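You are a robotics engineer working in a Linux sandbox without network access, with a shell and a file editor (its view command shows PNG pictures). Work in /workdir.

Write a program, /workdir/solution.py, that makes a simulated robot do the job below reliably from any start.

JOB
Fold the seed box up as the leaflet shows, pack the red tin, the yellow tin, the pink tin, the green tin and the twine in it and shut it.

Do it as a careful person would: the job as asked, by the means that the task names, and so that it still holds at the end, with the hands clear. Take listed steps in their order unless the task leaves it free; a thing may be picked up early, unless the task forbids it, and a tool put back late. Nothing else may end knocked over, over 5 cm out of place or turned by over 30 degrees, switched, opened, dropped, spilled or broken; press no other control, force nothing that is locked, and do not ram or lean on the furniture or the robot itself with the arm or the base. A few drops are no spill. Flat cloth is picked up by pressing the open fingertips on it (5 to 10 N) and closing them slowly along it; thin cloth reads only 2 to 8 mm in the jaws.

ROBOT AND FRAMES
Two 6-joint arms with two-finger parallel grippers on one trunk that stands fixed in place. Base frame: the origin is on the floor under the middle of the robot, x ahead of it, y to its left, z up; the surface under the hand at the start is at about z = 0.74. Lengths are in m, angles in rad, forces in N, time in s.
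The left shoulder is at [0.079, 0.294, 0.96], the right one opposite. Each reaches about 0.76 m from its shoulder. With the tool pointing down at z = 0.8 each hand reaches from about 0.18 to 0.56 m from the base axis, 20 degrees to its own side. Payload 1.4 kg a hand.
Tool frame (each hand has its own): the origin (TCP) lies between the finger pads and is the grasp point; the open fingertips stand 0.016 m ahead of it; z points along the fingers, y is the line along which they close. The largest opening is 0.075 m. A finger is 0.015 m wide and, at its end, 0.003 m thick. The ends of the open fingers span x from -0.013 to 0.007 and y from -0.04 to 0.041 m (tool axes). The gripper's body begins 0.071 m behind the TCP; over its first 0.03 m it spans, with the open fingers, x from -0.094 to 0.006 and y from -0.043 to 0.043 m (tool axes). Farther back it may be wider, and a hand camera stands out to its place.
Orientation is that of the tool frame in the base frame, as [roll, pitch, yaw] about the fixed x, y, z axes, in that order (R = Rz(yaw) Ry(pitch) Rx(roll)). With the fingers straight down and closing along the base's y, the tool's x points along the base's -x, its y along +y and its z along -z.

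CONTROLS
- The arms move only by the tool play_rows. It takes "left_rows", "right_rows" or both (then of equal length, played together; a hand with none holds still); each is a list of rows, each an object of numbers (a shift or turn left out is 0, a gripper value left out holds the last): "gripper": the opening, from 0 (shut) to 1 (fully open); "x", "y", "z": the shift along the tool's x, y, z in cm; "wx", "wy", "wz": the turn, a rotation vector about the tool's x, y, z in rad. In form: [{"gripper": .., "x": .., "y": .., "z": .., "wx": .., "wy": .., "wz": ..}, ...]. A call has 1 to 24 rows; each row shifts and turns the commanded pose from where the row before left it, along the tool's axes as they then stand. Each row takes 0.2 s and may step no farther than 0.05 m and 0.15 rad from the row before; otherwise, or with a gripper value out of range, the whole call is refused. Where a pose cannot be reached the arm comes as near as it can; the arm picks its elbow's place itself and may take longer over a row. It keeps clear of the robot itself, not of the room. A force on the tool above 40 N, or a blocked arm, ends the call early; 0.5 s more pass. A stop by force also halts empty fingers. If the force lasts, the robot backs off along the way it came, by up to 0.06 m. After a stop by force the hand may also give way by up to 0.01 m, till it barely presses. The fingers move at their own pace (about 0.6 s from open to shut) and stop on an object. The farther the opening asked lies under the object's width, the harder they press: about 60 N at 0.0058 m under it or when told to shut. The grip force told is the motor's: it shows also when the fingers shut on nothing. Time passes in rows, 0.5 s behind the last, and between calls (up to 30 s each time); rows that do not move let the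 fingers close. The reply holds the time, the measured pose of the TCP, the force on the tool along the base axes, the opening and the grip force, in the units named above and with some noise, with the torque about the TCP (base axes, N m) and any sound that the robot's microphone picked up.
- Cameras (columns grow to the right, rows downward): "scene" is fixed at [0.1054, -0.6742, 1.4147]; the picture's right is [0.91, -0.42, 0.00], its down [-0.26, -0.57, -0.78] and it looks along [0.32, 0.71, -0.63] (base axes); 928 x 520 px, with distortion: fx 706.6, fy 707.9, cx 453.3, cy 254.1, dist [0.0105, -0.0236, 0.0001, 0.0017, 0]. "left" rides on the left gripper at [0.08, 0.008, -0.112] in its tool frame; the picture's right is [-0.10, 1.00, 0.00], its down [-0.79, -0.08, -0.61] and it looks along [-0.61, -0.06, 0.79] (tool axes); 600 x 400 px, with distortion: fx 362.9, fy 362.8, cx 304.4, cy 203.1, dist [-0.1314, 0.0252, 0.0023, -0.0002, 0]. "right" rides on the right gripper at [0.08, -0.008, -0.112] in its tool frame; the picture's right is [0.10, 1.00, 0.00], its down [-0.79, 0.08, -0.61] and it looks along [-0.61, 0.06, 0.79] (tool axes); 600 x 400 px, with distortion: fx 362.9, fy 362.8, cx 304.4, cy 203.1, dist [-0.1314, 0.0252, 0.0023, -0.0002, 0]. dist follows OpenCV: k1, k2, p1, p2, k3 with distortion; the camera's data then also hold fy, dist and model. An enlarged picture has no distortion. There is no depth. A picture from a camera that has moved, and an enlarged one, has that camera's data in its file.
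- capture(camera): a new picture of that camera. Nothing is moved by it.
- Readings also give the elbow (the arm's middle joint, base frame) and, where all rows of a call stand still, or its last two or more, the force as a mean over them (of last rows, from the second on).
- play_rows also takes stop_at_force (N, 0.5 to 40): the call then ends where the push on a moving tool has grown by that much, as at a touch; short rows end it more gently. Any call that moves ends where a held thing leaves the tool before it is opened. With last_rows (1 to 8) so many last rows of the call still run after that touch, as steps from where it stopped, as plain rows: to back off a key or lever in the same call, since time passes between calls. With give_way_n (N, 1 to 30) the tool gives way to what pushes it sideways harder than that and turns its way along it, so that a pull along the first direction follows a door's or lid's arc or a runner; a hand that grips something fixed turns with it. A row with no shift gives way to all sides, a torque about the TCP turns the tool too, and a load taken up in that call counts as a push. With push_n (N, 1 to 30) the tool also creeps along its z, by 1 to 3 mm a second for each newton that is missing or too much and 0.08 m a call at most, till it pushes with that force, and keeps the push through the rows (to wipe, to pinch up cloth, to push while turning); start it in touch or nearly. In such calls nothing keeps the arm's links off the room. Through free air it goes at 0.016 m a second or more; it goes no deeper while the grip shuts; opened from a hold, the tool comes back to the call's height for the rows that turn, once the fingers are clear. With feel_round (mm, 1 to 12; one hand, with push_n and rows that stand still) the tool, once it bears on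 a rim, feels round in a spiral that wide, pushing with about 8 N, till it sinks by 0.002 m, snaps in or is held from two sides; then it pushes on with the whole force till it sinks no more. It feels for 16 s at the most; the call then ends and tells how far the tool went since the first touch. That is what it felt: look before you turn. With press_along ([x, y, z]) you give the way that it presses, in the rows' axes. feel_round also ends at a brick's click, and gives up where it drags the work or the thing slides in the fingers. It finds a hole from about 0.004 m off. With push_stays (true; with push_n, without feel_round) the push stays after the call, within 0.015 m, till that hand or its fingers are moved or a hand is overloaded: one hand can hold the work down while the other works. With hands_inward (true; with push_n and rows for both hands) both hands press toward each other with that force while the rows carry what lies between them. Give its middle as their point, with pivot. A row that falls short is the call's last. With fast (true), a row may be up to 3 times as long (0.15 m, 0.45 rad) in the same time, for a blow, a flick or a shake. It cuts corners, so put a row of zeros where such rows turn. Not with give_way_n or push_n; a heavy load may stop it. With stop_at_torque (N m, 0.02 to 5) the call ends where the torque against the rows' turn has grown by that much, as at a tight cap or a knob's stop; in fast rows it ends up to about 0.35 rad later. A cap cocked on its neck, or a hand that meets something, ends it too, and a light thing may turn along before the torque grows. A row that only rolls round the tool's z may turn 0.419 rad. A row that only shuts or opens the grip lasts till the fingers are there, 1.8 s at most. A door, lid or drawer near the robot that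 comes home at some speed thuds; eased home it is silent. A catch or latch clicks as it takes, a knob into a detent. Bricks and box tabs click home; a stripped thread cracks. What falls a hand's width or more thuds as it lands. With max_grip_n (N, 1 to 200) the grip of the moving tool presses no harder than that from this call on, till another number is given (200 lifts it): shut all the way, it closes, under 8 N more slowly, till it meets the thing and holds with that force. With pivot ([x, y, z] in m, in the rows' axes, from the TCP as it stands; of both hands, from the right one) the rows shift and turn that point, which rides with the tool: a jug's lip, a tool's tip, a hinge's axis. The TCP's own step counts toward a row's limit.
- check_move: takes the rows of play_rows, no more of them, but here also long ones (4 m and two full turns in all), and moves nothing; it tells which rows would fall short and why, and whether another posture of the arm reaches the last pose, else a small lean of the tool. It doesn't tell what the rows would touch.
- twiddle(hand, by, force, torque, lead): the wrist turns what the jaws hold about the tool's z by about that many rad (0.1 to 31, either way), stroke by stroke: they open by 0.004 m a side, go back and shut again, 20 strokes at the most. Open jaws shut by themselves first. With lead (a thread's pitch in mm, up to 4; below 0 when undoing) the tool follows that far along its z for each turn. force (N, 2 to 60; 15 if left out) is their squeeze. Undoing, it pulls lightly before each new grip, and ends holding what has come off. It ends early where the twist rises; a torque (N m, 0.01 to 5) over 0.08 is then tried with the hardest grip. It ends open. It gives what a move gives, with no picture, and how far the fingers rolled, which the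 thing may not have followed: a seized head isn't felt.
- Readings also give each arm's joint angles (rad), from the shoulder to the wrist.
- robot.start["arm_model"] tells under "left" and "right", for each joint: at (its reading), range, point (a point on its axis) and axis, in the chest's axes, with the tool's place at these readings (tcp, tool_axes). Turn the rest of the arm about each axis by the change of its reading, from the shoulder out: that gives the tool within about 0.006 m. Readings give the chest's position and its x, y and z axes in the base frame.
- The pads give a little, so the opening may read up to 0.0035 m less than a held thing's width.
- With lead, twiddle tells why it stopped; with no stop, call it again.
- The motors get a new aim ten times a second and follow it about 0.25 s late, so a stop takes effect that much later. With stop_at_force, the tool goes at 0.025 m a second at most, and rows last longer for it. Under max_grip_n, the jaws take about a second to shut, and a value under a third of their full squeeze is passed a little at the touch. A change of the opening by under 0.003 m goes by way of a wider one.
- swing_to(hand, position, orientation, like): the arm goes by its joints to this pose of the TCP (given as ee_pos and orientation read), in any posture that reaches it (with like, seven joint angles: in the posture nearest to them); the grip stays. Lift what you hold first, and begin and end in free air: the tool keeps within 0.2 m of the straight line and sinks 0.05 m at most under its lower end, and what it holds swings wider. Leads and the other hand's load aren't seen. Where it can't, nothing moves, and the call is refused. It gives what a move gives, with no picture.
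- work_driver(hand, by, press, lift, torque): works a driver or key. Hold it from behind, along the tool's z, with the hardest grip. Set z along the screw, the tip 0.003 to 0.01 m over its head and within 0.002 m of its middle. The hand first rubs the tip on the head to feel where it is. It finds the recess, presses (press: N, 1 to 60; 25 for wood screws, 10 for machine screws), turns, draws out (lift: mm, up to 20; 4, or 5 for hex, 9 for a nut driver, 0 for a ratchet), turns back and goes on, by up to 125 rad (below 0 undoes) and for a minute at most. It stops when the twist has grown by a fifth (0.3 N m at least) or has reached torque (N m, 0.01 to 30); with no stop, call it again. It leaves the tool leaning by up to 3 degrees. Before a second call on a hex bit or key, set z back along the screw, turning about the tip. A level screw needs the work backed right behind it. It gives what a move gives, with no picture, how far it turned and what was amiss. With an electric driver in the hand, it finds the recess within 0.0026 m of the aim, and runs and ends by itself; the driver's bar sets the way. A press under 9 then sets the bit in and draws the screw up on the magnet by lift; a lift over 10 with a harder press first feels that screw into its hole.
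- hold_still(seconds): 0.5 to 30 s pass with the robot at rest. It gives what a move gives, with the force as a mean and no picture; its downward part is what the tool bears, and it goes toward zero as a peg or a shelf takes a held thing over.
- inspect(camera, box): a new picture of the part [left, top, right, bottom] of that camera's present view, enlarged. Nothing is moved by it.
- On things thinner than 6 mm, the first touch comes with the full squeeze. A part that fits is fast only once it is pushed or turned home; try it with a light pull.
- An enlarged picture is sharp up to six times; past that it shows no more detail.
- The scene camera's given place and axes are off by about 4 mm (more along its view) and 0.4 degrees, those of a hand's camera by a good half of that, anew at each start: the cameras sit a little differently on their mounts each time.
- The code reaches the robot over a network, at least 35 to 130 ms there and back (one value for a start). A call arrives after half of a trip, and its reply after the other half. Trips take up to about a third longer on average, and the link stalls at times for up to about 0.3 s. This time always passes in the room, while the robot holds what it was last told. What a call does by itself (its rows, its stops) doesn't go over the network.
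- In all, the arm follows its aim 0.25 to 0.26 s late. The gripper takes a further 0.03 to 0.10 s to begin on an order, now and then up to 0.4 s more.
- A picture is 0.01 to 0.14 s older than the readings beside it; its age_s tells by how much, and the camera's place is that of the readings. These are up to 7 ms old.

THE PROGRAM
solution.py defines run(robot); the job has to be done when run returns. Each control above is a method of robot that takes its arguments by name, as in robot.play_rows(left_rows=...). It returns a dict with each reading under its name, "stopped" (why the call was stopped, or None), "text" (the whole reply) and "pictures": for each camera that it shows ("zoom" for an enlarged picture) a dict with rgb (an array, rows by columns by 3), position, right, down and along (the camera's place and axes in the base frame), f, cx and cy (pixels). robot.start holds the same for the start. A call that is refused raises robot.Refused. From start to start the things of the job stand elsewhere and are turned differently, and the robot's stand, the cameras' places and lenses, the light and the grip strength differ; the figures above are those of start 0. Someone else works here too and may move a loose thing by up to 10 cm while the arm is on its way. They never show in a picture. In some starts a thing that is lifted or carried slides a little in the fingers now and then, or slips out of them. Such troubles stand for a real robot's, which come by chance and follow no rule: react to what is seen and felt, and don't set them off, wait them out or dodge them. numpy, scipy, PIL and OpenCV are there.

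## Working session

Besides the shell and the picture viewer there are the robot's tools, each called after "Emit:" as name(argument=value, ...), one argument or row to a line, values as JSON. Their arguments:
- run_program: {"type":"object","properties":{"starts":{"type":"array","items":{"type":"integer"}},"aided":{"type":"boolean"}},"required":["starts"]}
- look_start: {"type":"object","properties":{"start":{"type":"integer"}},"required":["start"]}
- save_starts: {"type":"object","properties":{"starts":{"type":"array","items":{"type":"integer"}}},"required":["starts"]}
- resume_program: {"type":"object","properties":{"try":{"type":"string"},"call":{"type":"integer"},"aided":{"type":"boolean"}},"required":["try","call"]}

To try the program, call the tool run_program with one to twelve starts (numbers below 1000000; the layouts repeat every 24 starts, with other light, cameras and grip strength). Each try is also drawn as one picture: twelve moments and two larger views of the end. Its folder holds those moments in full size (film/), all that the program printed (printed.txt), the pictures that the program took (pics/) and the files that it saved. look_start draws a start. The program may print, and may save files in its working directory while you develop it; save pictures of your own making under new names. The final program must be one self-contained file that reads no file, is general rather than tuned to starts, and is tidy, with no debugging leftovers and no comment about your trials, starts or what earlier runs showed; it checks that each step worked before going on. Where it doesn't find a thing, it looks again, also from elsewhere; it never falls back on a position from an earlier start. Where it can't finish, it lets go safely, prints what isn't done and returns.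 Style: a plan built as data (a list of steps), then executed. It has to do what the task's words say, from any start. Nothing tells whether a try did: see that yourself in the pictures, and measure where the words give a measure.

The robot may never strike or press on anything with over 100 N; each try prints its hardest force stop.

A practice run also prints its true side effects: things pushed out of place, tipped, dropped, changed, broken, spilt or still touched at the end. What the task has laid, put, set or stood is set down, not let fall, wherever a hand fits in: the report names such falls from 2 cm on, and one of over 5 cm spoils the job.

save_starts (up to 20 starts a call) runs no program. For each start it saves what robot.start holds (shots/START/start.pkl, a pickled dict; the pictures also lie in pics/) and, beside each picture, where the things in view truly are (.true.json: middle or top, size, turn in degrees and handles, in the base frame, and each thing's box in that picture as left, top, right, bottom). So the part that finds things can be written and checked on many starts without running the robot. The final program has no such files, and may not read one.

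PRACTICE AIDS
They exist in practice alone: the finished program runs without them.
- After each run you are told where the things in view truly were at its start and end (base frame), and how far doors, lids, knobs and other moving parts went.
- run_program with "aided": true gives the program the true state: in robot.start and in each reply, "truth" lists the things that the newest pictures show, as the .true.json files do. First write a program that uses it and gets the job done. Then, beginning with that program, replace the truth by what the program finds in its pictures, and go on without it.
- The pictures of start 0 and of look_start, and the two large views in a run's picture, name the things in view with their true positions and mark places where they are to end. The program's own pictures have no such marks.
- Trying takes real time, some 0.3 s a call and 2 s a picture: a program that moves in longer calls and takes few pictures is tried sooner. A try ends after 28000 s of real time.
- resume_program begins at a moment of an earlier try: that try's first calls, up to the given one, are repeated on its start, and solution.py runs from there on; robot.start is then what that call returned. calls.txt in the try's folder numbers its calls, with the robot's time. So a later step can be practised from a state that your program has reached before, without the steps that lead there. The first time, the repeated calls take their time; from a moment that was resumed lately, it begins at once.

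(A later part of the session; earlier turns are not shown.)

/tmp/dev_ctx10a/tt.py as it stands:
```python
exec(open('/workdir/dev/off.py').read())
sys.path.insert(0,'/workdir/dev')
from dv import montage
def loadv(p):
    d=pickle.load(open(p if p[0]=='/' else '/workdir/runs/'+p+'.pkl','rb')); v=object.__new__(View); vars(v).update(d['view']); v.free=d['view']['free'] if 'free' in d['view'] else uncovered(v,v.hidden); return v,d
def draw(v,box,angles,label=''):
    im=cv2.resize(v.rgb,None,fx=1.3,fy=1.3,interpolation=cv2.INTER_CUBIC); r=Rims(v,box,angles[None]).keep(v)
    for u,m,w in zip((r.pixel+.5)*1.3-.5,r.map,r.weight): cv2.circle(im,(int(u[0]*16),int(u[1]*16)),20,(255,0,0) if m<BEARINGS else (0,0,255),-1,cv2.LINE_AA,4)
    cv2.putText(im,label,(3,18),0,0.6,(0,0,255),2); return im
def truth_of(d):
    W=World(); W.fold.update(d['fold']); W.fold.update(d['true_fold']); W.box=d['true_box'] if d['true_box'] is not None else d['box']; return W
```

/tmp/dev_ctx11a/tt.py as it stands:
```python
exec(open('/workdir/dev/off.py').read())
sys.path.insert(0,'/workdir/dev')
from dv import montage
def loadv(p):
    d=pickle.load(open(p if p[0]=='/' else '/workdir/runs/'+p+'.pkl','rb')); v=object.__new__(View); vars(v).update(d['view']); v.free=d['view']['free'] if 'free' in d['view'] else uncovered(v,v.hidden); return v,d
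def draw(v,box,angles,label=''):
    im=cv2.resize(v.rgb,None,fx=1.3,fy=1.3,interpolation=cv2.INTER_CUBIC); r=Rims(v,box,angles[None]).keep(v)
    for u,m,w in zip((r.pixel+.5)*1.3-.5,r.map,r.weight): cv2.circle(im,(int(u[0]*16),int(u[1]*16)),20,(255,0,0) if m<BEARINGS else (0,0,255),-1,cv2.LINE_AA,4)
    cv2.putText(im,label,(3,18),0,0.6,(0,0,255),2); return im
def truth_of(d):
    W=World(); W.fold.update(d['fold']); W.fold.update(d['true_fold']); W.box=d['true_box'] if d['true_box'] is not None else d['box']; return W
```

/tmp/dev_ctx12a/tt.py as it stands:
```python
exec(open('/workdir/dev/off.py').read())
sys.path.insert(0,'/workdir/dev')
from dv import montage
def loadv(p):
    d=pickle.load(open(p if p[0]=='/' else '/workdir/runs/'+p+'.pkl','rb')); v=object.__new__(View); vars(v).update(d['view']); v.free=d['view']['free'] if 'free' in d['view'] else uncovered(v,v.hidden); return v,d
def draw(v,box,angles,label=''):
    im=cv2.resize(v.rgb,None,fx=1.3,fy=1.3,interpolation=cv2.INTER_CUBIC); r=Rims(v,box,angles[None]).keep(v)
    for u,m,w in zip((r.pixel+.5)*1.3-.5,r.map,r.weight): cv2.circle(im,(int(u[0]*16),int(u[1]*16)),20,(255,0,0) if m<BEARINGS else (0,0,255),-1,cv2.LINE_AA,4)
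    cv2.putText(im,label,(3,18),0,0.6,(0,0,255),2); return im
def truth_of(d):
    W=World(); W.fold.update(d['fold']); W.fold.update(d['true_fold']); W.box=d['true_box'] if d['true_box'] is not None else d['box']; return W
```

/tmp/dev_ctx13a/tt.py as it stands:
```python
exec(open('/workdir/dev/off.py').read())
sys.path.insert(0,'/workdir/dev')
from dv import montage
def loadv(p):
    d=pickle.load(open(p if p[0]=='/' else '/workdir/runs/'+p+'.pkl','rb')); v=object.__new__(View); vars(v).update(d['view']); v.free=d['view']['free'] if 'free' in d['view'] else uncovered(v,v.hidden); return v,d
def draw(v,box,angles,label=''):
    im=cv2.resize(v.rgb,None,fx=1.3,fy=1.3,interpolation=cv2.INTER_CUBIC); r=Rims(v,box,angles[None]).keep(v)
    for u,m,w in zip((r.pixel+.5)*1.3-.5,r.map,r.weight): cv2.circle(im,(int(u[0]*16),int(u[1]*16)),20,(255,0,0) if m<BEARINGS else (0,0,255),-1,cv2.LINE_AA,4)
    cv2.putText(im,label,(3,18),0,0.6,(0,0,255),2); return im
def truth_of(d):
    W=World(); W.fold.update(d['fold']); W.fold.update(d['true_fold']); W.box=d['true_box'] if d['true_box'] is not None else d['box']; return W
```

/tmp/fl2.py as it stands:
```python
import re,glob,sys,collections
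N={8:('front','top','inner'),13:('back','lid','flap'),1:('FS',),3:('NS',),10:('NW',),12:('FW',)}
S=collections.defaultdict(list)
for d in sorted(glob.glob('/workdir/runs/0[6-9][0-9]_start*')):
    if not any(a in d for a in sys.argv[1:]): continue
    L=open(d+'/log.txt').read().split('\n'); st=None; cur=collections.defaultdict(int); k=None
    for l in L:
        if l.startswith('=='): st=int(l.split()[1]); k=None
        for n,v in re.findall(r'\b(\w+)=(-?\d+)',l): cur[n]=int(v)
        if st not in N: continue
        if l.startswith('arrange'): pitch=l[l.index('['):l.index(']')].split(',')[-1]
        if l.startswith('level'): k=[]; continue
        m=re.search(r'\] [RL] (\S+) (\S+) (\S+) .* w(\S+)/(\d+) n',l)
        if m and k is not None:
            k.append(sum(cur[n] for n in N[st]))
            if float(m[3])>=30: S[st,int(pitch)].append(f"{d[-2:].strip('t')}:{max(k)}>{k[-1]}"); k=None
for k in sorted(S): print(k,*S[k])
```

```bash
cd /workdir; cat dev/eyes.py; cat /tmp/bl.py /tmp/ar.py; cat dev/sm dev/lg dev/sub.py dev/off.py
```

```text
class Moved(Trouble):
    """A thing is not where it was."""


class Eyes:
    """Takes pictures with the hands' cameras and keeps the world up to date from them."""

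    def __init__(self, robot, hands, world, router):
        self.robot, self.hands, self.world, self.router = robot, hands, world, router
        self.lenses = {h: View(robot.start['pictures'][h]) for h in HANDS}
        self.mounts = {h: inverse(read_pose(h, robot.start)) @ self.lenses[h].T for h in HANDS}
        self.chance = np.random.default_rng(1)

    def outlook(self, hand, q):
        """What a hand's camera would have in view with the arm's joints at q."""
        arm, view = self.hands[hand], copy.copy(self.lenses[hand])
        view.posture = hand, q, arm.side.copy(), self.mounts[hand]
        view.T = camera_pose(*view.posture, arm.error)
        view.free = uncovered(view, [balls(a, q if a is arm else a.q, a.width) for a in self.hands.arm.values()])
        return view

    def picture(self, hand):
        reply = self.robot.capture(camera=hand)
        taken = View(reply['pictures'][hand])
        view = self.outlook(hand, solve_joints(hand, taken.T @ inverse(self.mounts[hand]))[0])
        view.rgb = taken.rgb
        if DEV: keep(self, view, reply)
        return view

    def viewpoint(self, hand, target, R, distance):
        """The joints with which the camera has the target in the free, upper half of its picture; None if there is no room."""
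        arm, partner = self.hands[hand], self.hands[other_hand(hand)]
        q, reach = arm.joints(pose(R, target - R @ apply(self.mounts[hand], distance * unit([0, -0.25, 1]))))
        if reach > 0.1 and self.router.gap(arm, q, self.world.frames(), balls(partner, partner.q, partner.width)) > 0.025:
            return q
        return None

    def viewpoints(self, hand, target, scatter, distances, count):
        """Viewpoints drawn by chance, half of them with the hand turned much as it is now."""
        found, draw = [], self.chance.uniform
        for n in range(12 * count):
            R = attitude(draw(-130, 130), draw(-25, 25), draw(-25, 25)) if n % 2 else from_rotvec(draw(-0.6, 0.6, 3)) @ self.hands[hand].T[:3, :3]
            q = self.viewpoint(hand, target + draw(-1, 1, 3) * scatter, R, draw(*distances)) if R[2, 2] < -0.7 else None
            if q is not None and forward(hand, q)[2, 3] > TABLE + 0.5 * distances[0]:
                found.append(q)
            if len(found) == count:
                break
        return found

    def go_to_first(self, hand, choices):
        """Takes the hand to the first of these joint places that a free way leads to, and leaves the other hand alone."""
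        for q in choices[:6]:
            way = self.router.way(hand, self.hands[hand].aim, q, self.hands[other_hand(hand)].q)
            if way:
                with suppress(Short):
                    self.hands.travel(hand, way)
                    return True
        return False

    def track(self, hand, unsure, wide, most=3):
        """The fit to as many pictures, each from where it tells most, as it takes to be sure; None if nothing fits."""
        tracker, arm, fit = Tracker(self.world, unsure), self.hands[hand], None
        for count in range(most):
            if count or wide or most > 1 and tracker.doubts([self.outlook(hand, arm.q)])[0] > 0.03:
                _, panels, corners = tracker.corners(tracker.box, tracker.angles)
                target = corners[panels == panels[-1]].mean(0) * 0.7 + corners[panels == 0].mean(0) * 0.3
                choices = self.viewpoints(hand, target, np.array([0.05, 0.05, 0]), (0.28, 0.36) if wide else (0.17, 0.3), 24)
                costs = tracker.doubts([self.outlook(hand, q) for q in choices]) * [1 + 0.1 * np.abs(q - arm.q).max() for q in choices]
                if not self.go_to_first(hand, [choices[k] for k in np.argsort(costs)]) and count:
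                    break
            tracker.add(self.picture(hand))
            fit, lead = tracker.fit(wide and tracker.box is self.world.box)
            if fit.share > 0.65:
                tracker.box, tracker.angles = fit.box, fit.angles
            doubt = tracker.doubts([None])[0]
            if DEV: print(f'  view {count} {"wide" * wide} share {fit.share:.2f} score {fit.score:.0f} lead {lead:.0f} doubt {1000 * doubt:.1f}', {short(n): round(fit.angles[NAMES.index(n)]) for n in unsure})
            if fit.share > 0.8 and lead > 8 and doubt < 0.003 and count >= bool(unsure):
                break
        return fit if fit.share > 0.72 and fit.score > 0 and doubt < 0.008 else None

    def accept(self, fit):
        change = inverse(self.world.box) @ fit.box
        self.world.box, self.world.fold = fit.box, dict(zip(NAMES, fit.angles))
        if DEV: report_look(self)
        if np.linalg.norm(change[:2, 3]) > 0.015 or abs(yaw_of(change)) > 0.1:
            raise Moved('the box has shifted')

    def look(self, hand, expected=None, back=True):
        """Finds the box's place, and the angles of the panels that are expected to have changed."""
        arm, unsure = self.hands[hand], list(expected or ())
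        self.world.fold.update(expected or {})
        home, fits = arm.aim - PLAY * arm.side, []
        for wide in (False, True, True):
            fits += filter(None, [self.track(hand, unsure, wide)])
            if any(fit.share > 0.8 for fit in fits):
                break
            carriers = CARRIES[:, [NAMES.index(name) for name in unsure]].any(1)
            unsure = [name for name in np.array(NAMES)[carriers] if name not in ('floor', 'top')]
        if not fits:
            raise Trouble('the box does not look as expected')
        self.accept(max(fits, key=lambda fit: fit.share))
        if back and np.abs(arm.aim - home).max() > 0.02 and not self.go_to_first(hand, [home]):
            raise Trouble('no free way back to the work')

    def first_look(self, hand, x, y, yaw):
        """The flat blank's place as one picture from above shows it, or None."""
        self.router.go(**{hand: at_tip(attitude(yaw, -12), [x, y, 0.97]), other_hand(hand): None})
        view = self.picture(hand)
        box = search_blank(view)
        placed = place_camera(view, box)
        return placed and view.T @ inverse(placed[0])

    def spread_viewpoints(self, hand, count):
        """Views of the blank in postures as unlike each other as the arm allows."""
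        found, draw = [], self.chance.uniform
        for _ in range(600):
            target = apply(self.world.box, [draw(-0.06, 0.06), draw(-0.2, 0.1), 0])
            q = self.viewpoint(hand, target, attitude(draw(-130, 130), draw(-25, 20), draw(-25, 25)), draw(0.22, 0.3))
            if q is not None and forward(hand, q)[2, 3] > TABLE + 0.13 and solve_joints(hand, forward(hand, q))[1] > 0.17:
                found.append(q)
        chosen = found[:1]
        while len(chosen) < min(count, len(found)):
            chosen.append(max(found, key=lambda q: min(np.linalg.norm((q - c) * [2, 2, 2, 1.5, 1.5, 0.6]) for c in chosen)))
        return sorted(chosen, key=lambda q: q[5])

    def overview(self, hand, x, y, turn=0):
        """A picture of a place of the table from high above, or None where the hand cannot get there."""
        bearing = np.degrees(np.arctan2(y - SHOULDER[hand][1], x - SHOULDER[hand][0])) + turn
        choices = [self.viewpoint(hand, np.array([x, y, TABLE]), attitude(bearing, pitch), distance)
                   for distance, pitch in product((0.34, 0.3, 0.26), (-10, 0, 10, 20, 30, 45))]
        if self.go_to_first(hand, [q for q in choices if q is not None and forward(hand, q)[2, 3] > TABLE + 0.14]):
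            return self.picture(hand)
        return None

    def survey(self):
        """Finds the flat blank, learns from pictures of it how the arms differ from their readings, and maps the table."""
        for place in (('left', 0.28, 0.1, 0), ('right', 0.28, -0.05, 0), ('left', 0.3, 0.25, 0), ('left', 0.35, 0.1, -60), ('right', 0.35, 0, 60)):
            first = self.first_look(*place)
            if first is not None:
                break
        else:
            raise Trouble('the flat box was not found')
        box = self.world.box = box_frame(*first[:2, 3], yaw_of(first))
        views, around = [], {'left': ((0.66, 0.05), (0.66, 0.28), (0.45, 0.45)), 'right': ((0.66, 0.0), (0.64, -0.2), (0.42, -0.3))}
        for hand in HANDS[::-1]:
            self.router.go(**{other_hand(hand): None})
            views += [self.picture(hand) for q in self.spread_viewpoints(hand, 9) if self.go_to_first(hand, [q])]
            views += filter(None, [self.overview(hand, *spot) for spot in around[hand]])
        last = self.first_look(*place)
        if last is None or np.linalg.norm((last - first)[:2, 3]) > 0.005 or abs(yaw_of(last) - yaw_of(first)) > 0.03:
            raise Moved('the flat box has shifted')
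        shots = [(view.posture, *placed) for view in views for placed in [place_camera(view, box)] if placed]
        if min(sum(shot[0][0] == hand for shot in shots) for hand in HANDS) < 5:
            raise Trouble('too few pictures show the flat box')
        errors, self.world.box = calibrate(shots, box)
        for hand in HANDS:
            self.hands[hand].error = errors[hand]
        for view in views:
            view.T = camera_pose(*view.posture, errors[view.posture[0]])
        for name in GOODS:
            sightings = list(filter(None, [spot(view, name, (0.6, 0.03, SHELF), 0.36) for view in views[9:]]))
            self.world.goods[name] = max(sightings, key=lambda s: s[1])[0] if sightings else self.search(name)
        self.world.furnish(clutter_heights(bare_table(views, self.world.box), np.array(list(self.world.goods.values()))))
        if DEV: report_survey(self, len(shots))

    def sight(self, hand, name, foot, bearing):
        """Where a thing stands, by a close look at the place where it should be, or else by a search."""
        choices = [self.viewpoint(hand, foot + 0.02 * UP, attitude(bearing, pitch), distance)
                   for pitch, distance in product((8, 18, 28), (0.21, 0.25, 0.3))]
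        seen = self.go_to_first(hand, [q for q in choices if q is not None]) and spot(self.picture(hand), name, foot, 0.03)
        if DEV: report_good(self, name, seen or None)
        return seen[0] if seen else self.search(name, foot)

    def search(self, name, around=None):
        """Looks for a thing from above: where it was, then all over the table."""
        box = self.world.box[:2, 3]
        places = [(0.6, 0.15), (0.6, -0.1), box, (0.45, 0.3), (0.45, -0.2), (0.25, 0.2), (0.25, -0.1), (0.7, 0.3), (0.7, -0.2)]
        for n, (x, y) in enumerate(([] if around is None else [around[:2]] * 3) + places):
            hand = 'right' if y < 0 else 'left'
            self.router.go(**{other_hand(hand): None})
            view = self.overview(hand, x, y, (0, 35, -35)[n % 3])
            seen = view and spot(view, name, (x, y, SHELF), 0.3)
            if seen:
                return seen[0]
        raise Trouble(f'the {name} was not found')
import re,glob,sys
for d in sorted(glob.glob('/workdir/runs/06[2-9]_start*')+glob.glob('/workdir/runs/07*_start*')):
    if len(sys.argv)>1 and not any(a in d for a in sys.argv[1:]): continue
    L=open(d+'/log.txt').read().split('\n'); st=None; cur={'back':0,'lid':0,'flap':0}; pk={'back':0,'lid':0}; out=''; n=0; grab=''
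    for l in L:
        if l.startswith('=='):
            st=int(l.split()[1])
            if st==14: out+=f" peaks b{pk['back']} l{pk['lid']} grab {grab} rest b{cur['back']} l{cur['lid']} f{cur['flap']} |"
        for k,v in re.findall(r'\b(back|lid|flap)=(-?\d+)',l): cur[k]=int(v)
        if st==13:
            for k in pk: pk[k]=max(pk[k],cur[k])
            m=re.search(r'\] [RL] (\S+) (\S+) (\S+) .* w(3\d)\.',l)
            if m and int(m[3])>150: grab=f"({m[2]},{m[3]}) b{cur['back']} l{cur['lid']} f{cur['flap']}"
        if st==19 and '] R' in l:
            n+=1
            if n in(1,3,5,7):
                m=re.search(r'n (\S+) (\S+) (\S+)',l); out+=f" b{cur['back']} l{cur['lid']} n{m[2]},{m[3]};"
    print(d[-11:].replace('start',''),out, 'DONE' if 'DONE' in L[-2] else '')
exec(open('/workdir/dev/off.py').read())
class Stop(Exception): pass
def probe(J,step,*a):
    def stop(*a,**k): raise Stop
    J.open_to=stop
    try: step(J,*a)
    except Stop: pass
    except Trouble as e: print('TROUBLE',e)
if __name__=='__main__':
  for s in sys.argv[2:]:
    for k in map(int,sys.argv[1].split(',')):
        try: J=load(f'063_start{s}/ck_{k}_*')
        except IndexError: continue
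        print(s,k,(1000*J.world.box[:2,3]).round(),np.degrees(yaw_of(J.world.box)).round(),end=' '); probe(J,*PLAN[k][1:])
#!/bin/bash
# sm RUN starts...: time per step and troubles
r=$1; shift; for s in "$@"; do echo -n "## $s: "; grep -E "^(==|--|TROUBLE|GIVEN|DONE)" /workdir/runs/${r}_start$s/log.txt | sed -E 's/hand out of reach, approached as far as the arm can: row [0-9]+//; s/; the commanded pose is now the measured one//' | cut -c1-${W:-190} | awk '/^==/{n=$2; t=$0; next} /^--/{printf "%s:%d ", n, $5-p; p=$5; next} /^TROUBLE/{print "\n   (" n ") " substr($0,9); next} {printf "%s", $0}'; echo; done
#!/bin/bash
# lg RUN starts... (F=pattern to start from, N=lines, A=1 all lines)
r=$1; shift; for s in "$@"; do echo "## $s"; sed -n "/${F:-.}/,\$p" /workdir/runs/${r}_start$s/log.txt | if [ -z "$A" ]; then grep -v "^\[.*| $\|^look $"; else cat; fi | cut -c1-200 | head -${N:-90}; done
def sub(f,*pairs):
    f='/workdir/dev/'+f; s=open(f).read()
    for a,b in zip(pairs[::2],pairs[1::2]):
        assert a in s,(f,a); s=s.replace(a,b)
    open(f,'w').write(s)
def swap(f,start,end,new):
    f='/workdir/dev/'+f; s=open(f).read(); i=s.index(start); j=len(s) if end is None else s.index(end,i+1)
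    open(f,'w').write(s[:i]+new+s[j:])
import os,sys,pickle,glob,builtins
os.makedirs('/tmp/f',exist_ok=True); os.chdir('/tmp/f')
exec(compile(open('/workdir/solution.py').read(),'solution.py','exec'),globals())
print=builtins.print
def load(pattern):
    c=pickle.load(open(sorted(glob.glob('/workdir/runs/'+pattern))[-1],'rb'))
    R=type('R',(),dict(start=c['start'],Refused=Exception)); J=Job(R)
    for h in HANDS: vars(J.hands[h]).update(c['arms'][h])
    vars(J.world).update(c['world']); J.world.clutter=np.asarray(J.world.clutter,np.float32); return J
```

```bash
cd /workdir; cat dev/d5.py; python3 /tmp/fl2.py 2>&1 | tail -30; diff /tmp/dev_ctx12a/job.py dev/job.py | grep -n -A3 -B3 -i "LID_WAY\|rear.behind" | cut -c1-260; cat dev/goods.py | sed -n 1,200p | grep -n "def " ; grep -n "def " dev/flat.py
```

```text
def prise(self, crease, stages, wait):
    hand, arm, length, press = crease.hand, self.hands[crease.hand], crease.length, np.array([-6, -16])
    self.engage(crease)
    for _ in range(3):
        self.move(hand, crease.middle(length - 37.5, 0, 75, -2, press, rest=2))
        miss = np.degrees(np.arcsin(crease.flip * arm.T[2, 1])) + 2 - crease.skew
        crease.skew = np.clip(crease.skew + miss, -6, 6)
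        if abs(miss) < 1:
            break
    self.move(hand, crease.middle(length - 36, 0, 72, -2, press, grip=0, rest=2), max_grip_n=7)
    for leans, squeeze, push in stages:
        opening = arm.width * 1000 + 1
        self.move(hand, *[crease.inner(length - opening, 1.5, opening, lean, push, speed=0.1) for lean in leans], max_grip_n=squeeze, loose=True)
        print('   lean', np.degrees(np.arcsin(crease.flip * arm.T[2, 1])).round())
    self.wait(wait); rep(self, hand)
    x, opening = length - opening, arm.width * 1000
    self.move(hand, crease.inner(x, 1.5, opening, 8, press * [0, 0.4], grip=opening, speed=0.1), loose=True)
    self.move(hand, crease.inner(x, 1.5, 75, 4, (0, -2), grip=75, rest=2), crease.outer(length + 12, 45, speed=0.1), max_grip_n=200)
    self.look(hand, {'inner': 5})
    crease.follow(self.world)

def probe(self):
    spots = [(u, v, abs(u) * 2e-5 + abs(v + 180) * 4e-5) for u in (-30, 0, 30) for v in (-220, -180, -150, -100)]
    creases = [c for flip in (1, -1) for c in self.creases('front', (-40 * flip, -25 * flip), (0, 8, -8), (flip,))]
    crease = self.get_at(creases, lambda c: c.approach() + [c.inner(c.length - 51, 1.5, 51, 46)], spots, [{}])
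    P = (-6, -16); first = [((-2, 0), 10, P), ((2, 4), 13, P), ((12, 22), 13, P)]
    for name, stages, wait in (('A34', first + [((28, 34), 14, P)], 5), ('B46', first + [((28, 34), 14, P), ((40, 46), 16, P)], 3), ('C46', first + [((28, 34), 17, P), ((40, 46), 20, P)], 3)):
        print('TRIAL', name); crease.follow(self.world)
        if crease.height() > 6: break
        prise(self, crease, stages, wait)
    self.unpin()
def run(robot): dev_run(robot,PLAN[:3]+[('probe',probe)],until=4)
12->     aside = 0 if sagged is None else 1000 * apply(inverse(F) @ sagged, [s * 0.14, v / 1000, 0])[2]
13->     return key_in(F, R, (s * (u + height), v, aside), **how)
14-28c31
15:< LID_WAY = ((54, 28, 95, 30, 42), (51, 26, 60, 50, 48), (49, 24, 34, 52, 50), (62, 24, 28, 56, 50), (76, 24, 27, 56, 50), (88, 24, 29, 56, 50),
16----
17:> LID_WAY = ((54, 28, 82, 30, 42), (51, 26, 54, 48, 48), (49, 24, 28, 48, 50), (62, 24, 21, 52, 50), (76, 24, 21, 56, 50), (88, 24, 26, 56, 50),
18-39a43
19->         self.prise = 34 if name == 'front' else 22
20-86c90
--
138----
139->                 self.move(hand, *[crease.held(*k, speed=0.1) for k in ((48, 70, 0.5), (38, 75, 1), (26, 80, 1.5), (16, 88, 1.5), (10, 100, 2), (9, 122, 2))])
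140-768c785
141:<         self.move('right', *rear.over_lid(), *[rear.behind_lid(*start + s * ((56, 34) - start), 130, speed=0.08) for s in np.linspace(0, 1, 5)])
142----
143:>         self.move('right', *rear.over_lid(), *[rear.behind_lid(*start + s * ((56, 34) - start), 130 - 30 * s, speed=0.08) for s in np.linspace(0, 1, 5)])
144-798,800c815,818
145-<         for deepest in (108, 114, 120):
146-<             down = 1.5
7:def ring_mean(image, inner, outer):
13:def ring_spread(image, inner, outer):
18:def in_sight(view, points):
26:def spot(view, name, centre, reach):
57:def bare_table(views, box):
74:def clutter_heights(bare, feet):
1:def make_marks():
24:def tones(rgb):
34:def sample(view, image, points):
40:def search_blank(view):
66:def mark_responses(view, image, box, span):
78:def nearest_peaks(offsets, response, reach):
88:def nudged(T, x):
92:def place_camera(view, box):
114:        def misses(x):
130:def camera_pose(hand, q, side, lens_mount, error):
134:def calibrate(shots, box):
138:    def unpack(x):
141:    def misses(x):
```

```bash
cd /workdir; cat /tmp/fl2.py; sed -n 55,100p dev/goods.py; cat /tmp/t4.py; cat /tmp/fl.py
```

```text
import re,glob,sys,collections
N={8:('front','top','inner'),13:('back','lid','flap'),1:('FS',),3:('NS',),10:('NW',),12:('FW',)}
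S=collections.defaultdict(list)
for d in sorted(glob.glob('/workdir/runs/0[6-9][0-9]_start*')):
    if not any(a in d for a in sys.argv[1:]): continue
    L=open(d+'/log.txt').read().split('\n'); st=None; cur=collections.defaultdict(int); k=None
    for l in L:
        if l.startswith('=='): st=int(l.split()[1]); k=None
        for n,v in re.findall(r'\b(\w+)=(-?\d+)',l): cur[n]=int(v)
        if st not in N: continue
        if l.startswith('arrange'): pitch=l[l.index('['):l.index(']')].split(',')[-1]
        if l.startswith('level'): k=[]; continue
        m=re.search(r'\] [RL] (\S+) (\S+) (\S+) .* w(\S+)/(\d+) n',l)
        if m and k is not None:
            k.append(sum(cur[n] for n in N[st]))
            if float(m[3])>=30: S[st,int(pitch)].append(f"{d[-2:].strip('t')}:{max(k)}>{k[-1]}"); k=None
for k in sorted(S): print(k,*S[k])


def bare_table(views, box):
    """The cells of the table that some picture shows in the colour of wood or card."""
    floor = apply(box, np.stack(np.meshgrid(np.linspace(-0.08, 0.08, 9), np.linspace(-0.26, 0.1, 19), [0.0]), -1)[:, :, 0])
    bare = GRID[..., 0] < 0.2
    for hand in HANDS:
        own = [view for view in views if view.posture[0] == hand]
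        logs = [np.log(cv2.blur(view.rgb.astype(np.float32), (3, 3)) + 4) for view in own]
        card = np.median(np.concatenate([sample(view, log[..., ::2] - log[..., 1:2], floor)[in_sight(view, floor)] for view, log in zip(own, logs)]), 0)
        for view, log in zip(own, logs):
            like = np.all(np.abs(log[..., ::2] - log[..., 1:2] - card - [-0.03, 0.04]) < [0.08, 0.13], 2)
            if like.mean() > 0.02:
                like &= log.mean(2) > np.percentile(log.mean(2)[like], 75) - 0.7
                bare |= (sample(view, cv2.erode(like.astype(np.float32), np.ones((3, 3))), GRID) > 0.9) & in_sight(view, GRID)
    parts = ndi.label(ndi.binary_opening(ndi.binary_closing(np.pad(bare, 4, 'edge'), np.ones((3, 3))), np.ones((4, 4))))[0][4:-4, 4:-4]
    return parts == parts[0, 0]


def clutter_heights(bare, feet):
    """How high things may stand where the table is not bare: low round the goods, tall behind them, where the leaflet is."""
    depth = ndi.distance_transform_edt(~bare) * CELL
    distance = cdist(GRID.reshape(-1, 3)[:, :2], feet[:, :2])
    nearest, away = feet[distance.argmin(1)].reshape(GRID.shape), distance.min(1).reshape(bare.shape)
    behind = (GRID[..., 0] > nearest[..., 0] + 0.05) & (np.abs(GRID[..., 1] - np.median(feet[:, 1])) < 0.3)
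    heights = np.where(behind, np.minimum(0.01 + 2.7 * depth, 0.28), np.minimum(0.03 + depth, 0.1)) * ~bare
    return np.where(away < 0.025, 0.027, np.where(away < 0.062, 0.012 * ~bare, heights))
exec(open('/workdir/dev/tt.py').read())
edge=np.array([(u,-0.3145,0.002) for u in np.linspace(-0.074,0.074,9)])
for run in sorted(glob.glob('/workdir/runs/063_start*'))+['/workdir/runs/064_start27']:
    pos=[]
    for p in sorted(glob.glob(f'{run}/v*.pkl')):
        d=pickle.load(open(p,'rb'))
        pos+=[np.array(t['centre'])*1000 for t in d['truth'] or [] if 'towel' in t['name'] and 'hand' in t['name']]
    run=run.split('/')[-1]; W=load(run+'/ck_1_*').world
    allp=np.array([(u,v,0.002) for name,(*_,o) in PANELS.items() for a,b in zip(o,np.roll(o,-1,0)) for u,v in np.linspace(a,b,6)])
    c=W.to_clutter(apply(W.box,allp))
    s=f"{run} box {(W.box[:2,3]*1000).round()} flap gap {1000*W.to_clutter(apply(W.box,edge)).min():.0f} any {1000*c.min():.0f} at {(1000*allp[c.argmin(),:2]).round()}"
    if pos: s+=f" towel {pos[0][:2]} moved {np.linalg.norm(pos[-1]-pos[0]):.0f}"
    if glob.glob(f'/workdir/runs/{run}/ck_13_*'):
        W=load(run+'/ck_13_*').world; s+=f" | at flap {(W.box[:2,3]*1000).round()} gap {1000*W.to_clutter(apply(W.box,edge)).min():.0f}"
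    print(s)
import re,glob,sys
step=int(sys.argv[1]); names={8:('front','top','inner'),13:('back','lid','flap'),1:('FS',),3:('NS',),10:('NW',),12:('FW',)}[step]
for d in sorted(glob.glob('/workdir/runs/0[6-9][0-9]_start*')):
    if not any(a in d for a in sys.argv[2:]): continue
    L=open(d+'/log.txt').read().split('\n'); st=None; cur=dict.fromkeys(names,0); out=''; k=None
    for l in L:
        if l.startswith('=='): st=int(l.split()[1])
        for n,v in re.findall(r'\b('+'|'.join(names)+r')=(-?\d+)',l): cur[n]=int(v)
        if st!=step: continue
        if l.startswith('arrange'): out+=' '+re.sub(r"[' ]",'',l[l.index('['):l.index(']')+1])
        if l.startswith('level'): k=0; continue
        m=re.search(r'\] [RL] (\S+) (\S+) (\S+) .* w(\S+)/(\d+) n \S+ (\S+) (\S+)',l)
        if m and k is not None and float(m[4])<76:
            if k==0: out+='\n     '
            k+=1
            if k>=2 and float(m[3])<30: out+=f" {float(m[4]):.0f}/{m[5]}:{sum(cur.values())}"
            if float(m[3])>=30: out+=f" ->{sum(cur.values())}"; k=None
    print(d[-11:].replace('start',''),out.replace('\n     ',' |'))
```

```bash
cd /workdir; python3 /tmp/fl2.py 06; dev/mk d1; python3 /tmp/t4.py
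```

```text
(1, -30) 0:22>5 3:29>10
(1, -15) 1:29>8 9:26>5 24:26>8
(1, 0) 10:24>6 4:9>9 5:6>6 9:21>4 25:7>7 26:25>8 27:26>7 28:32>10 29:6>5 30:6>6 31:30>9 32:28>9 33:22>6 34:24>7 35:4>1 35:28>8 25:6>4 25:29>7 27:24>7 28:8>8 31:26>9 33:20>4 35:27>8 27:24>9 30:28>8 33:22>5
(1, 15) 11:26>8
(1, 30) 2:27>9 3:6>6 6:5>5 7:6>3 8:22>5 8:27>7
(3, -15) 10:34>14 6:30>10 24:31>10
(3, 0) 0:29>10 2:31>12 3:33>11 25:32>11 26:28>10 28:21>4 29:30>9 30:22>6 31:32>10 32:30>11 33:32>11 34:23>6 35:29>11 25:30>10 27:30>10 28:22>4 31:31>10 33:28>9 35:29>9
(3, 15) 11:24>7 8:27>8
(3, 30) 1:29>9 4:28>9 5:28>9 7:32>8
(8, 0) 24:30>0 24:33>4 25:31>1 25:30>1 28:5>1 28:30>0 28:30>0 28:30>0 28:29>3 29:30>0 30:29>0 30:32>0 30:29>1 32:30>1 33:28>0 33:28>0 33:27>0 33:29>0 33:31>1 34:31>3 25:38>6 27:8>0 27:39>8 28:36>5 33:8>0 33:8>0 33:31>0 33:7>0 33:8>0 33:8>0 33:9>0 33:7>0 33:7>0 33:9>0 33:8>0 33:8>0 35:31>1 35:43>12
(8, 15) 26:33>4 31:27>-1 31:26>-1 31:30>0 31:28>0 31:30>0 31:29>0 31:28>1 35:31>0 35:23>0 35:23>0 35:23>1 35:31>0 35:30>1 31:43>10 33:37>0 33:39>0 33:37>0 33:39>0 33:39>0 33:40>0 33:40>0 33:39>0
(10, -30) 2:0>0 2:39>14 5:39>13
(10, -15) 11:10>7 3:36>14 7:13>13 26:40>16 29:37>12 35:29>16 27:10>10 31:9>1 31:44>18 35:40>15
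(10, 0) 6:39>13
(10, 15) 4:36>14
(10, 30) 0:38>14 1:34>12 10:38>17 8:10>5 24:34>12 25:37>12 28:28>9 30:38>15 32:37>13 33:36>12 34:40>15 25:1>1 28:34>12
(12, -30) 0:33>12 1:9>9 10:8>5 7:32>12 8:9>5 8:32>13 24:76>76 32:12>12 31:34>13
(12, -15) 34:7>5
(12, 0) 11:8>4 2:33>12 3:9>3 5:10>10 26:8>8 29:9>9 35:35>12 27:9>8 35:69>69
(12, 30) 4:10>3 6:9>9 25:73>73 28:170>103 30:6>4 30:32>12 33:172>104 25:8>6 28:86>86
(13, 0) 26:36>15 29:8>8 32:35>14 34:37>16 35:38>13 31:32>12
(13, 15) 27:0>0 27:12>2 28:40>15
063_start24 box [289.  99.] flap gap 0 any 0 at [  74. -314.] towel [ 340. -266.] moved 17 | at flap [374. 149.] gap 39
063_start25 box [337. 242.] flap gap 56 any 32 at [ 55. 184.] towel [ 340. -166.] moved 0 | at flap [375. 250.] gap 36
063_start26 box [318.  -1.] flap gap 47 any 31 at [ 134. -249.] towel [ 340. -367.] moved 0 | at flap [377.  79.] gap 74
063_start27 box [302. -16.] flap gap 0 any 0 at [  74. -314.] towel [ 340. -367.] moved 8
063_start28 box [370. 248.] flap gap 53 any 15 at [ 92. 164.] towel [ 340. -167.] moved 0 | at flap [385. 230.] gap 35
063_start29 box [358.  67.] flap gap 8 any 9 at [  44. -314.] towel [ 390. -316.] moved 0 | at flap [380.  89.] gap 29
063_start30 box [339. 144.] flap gap 34 any 19 at [146. 114.] towel [ 340. -266.] moved 0 | at flap [386. 169.] gap 46
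063_start31 box [289.  12.] flap gap 44 any 44 at [  74. -314.] towel [ 340. -367.] moved 0
063_start32 box [326. 118.] flap gap 61 any 61 at [ -74. -314.] towel [ 390. -317.] moved 0 | at flap [377.  91.] gap 36
063_start33 box [278. 281.] flap gap 52 any 47 at [137. 132.] towel [ 340. -167.] moved 0 | at flap [384. 261.] gap 25
063_start34 box [381. 128.] flap gap 17 any 0 at [-130.  132.] towel [ 390. -267.] moved 1 | at flap [381. 141.] gap 29
063_start35 box [333.  52.] flap gap 62 any 23 at [ 18. 184.] towel [ 340. -367.] moved 0 | at flap [379.  81.] gap 75
064_start27 box [302. -16.] flap gap 0 any 0 at [  15. -314.] towel [ 340. -367.] moved 94 | at flap [368.  25.] gap 31
```

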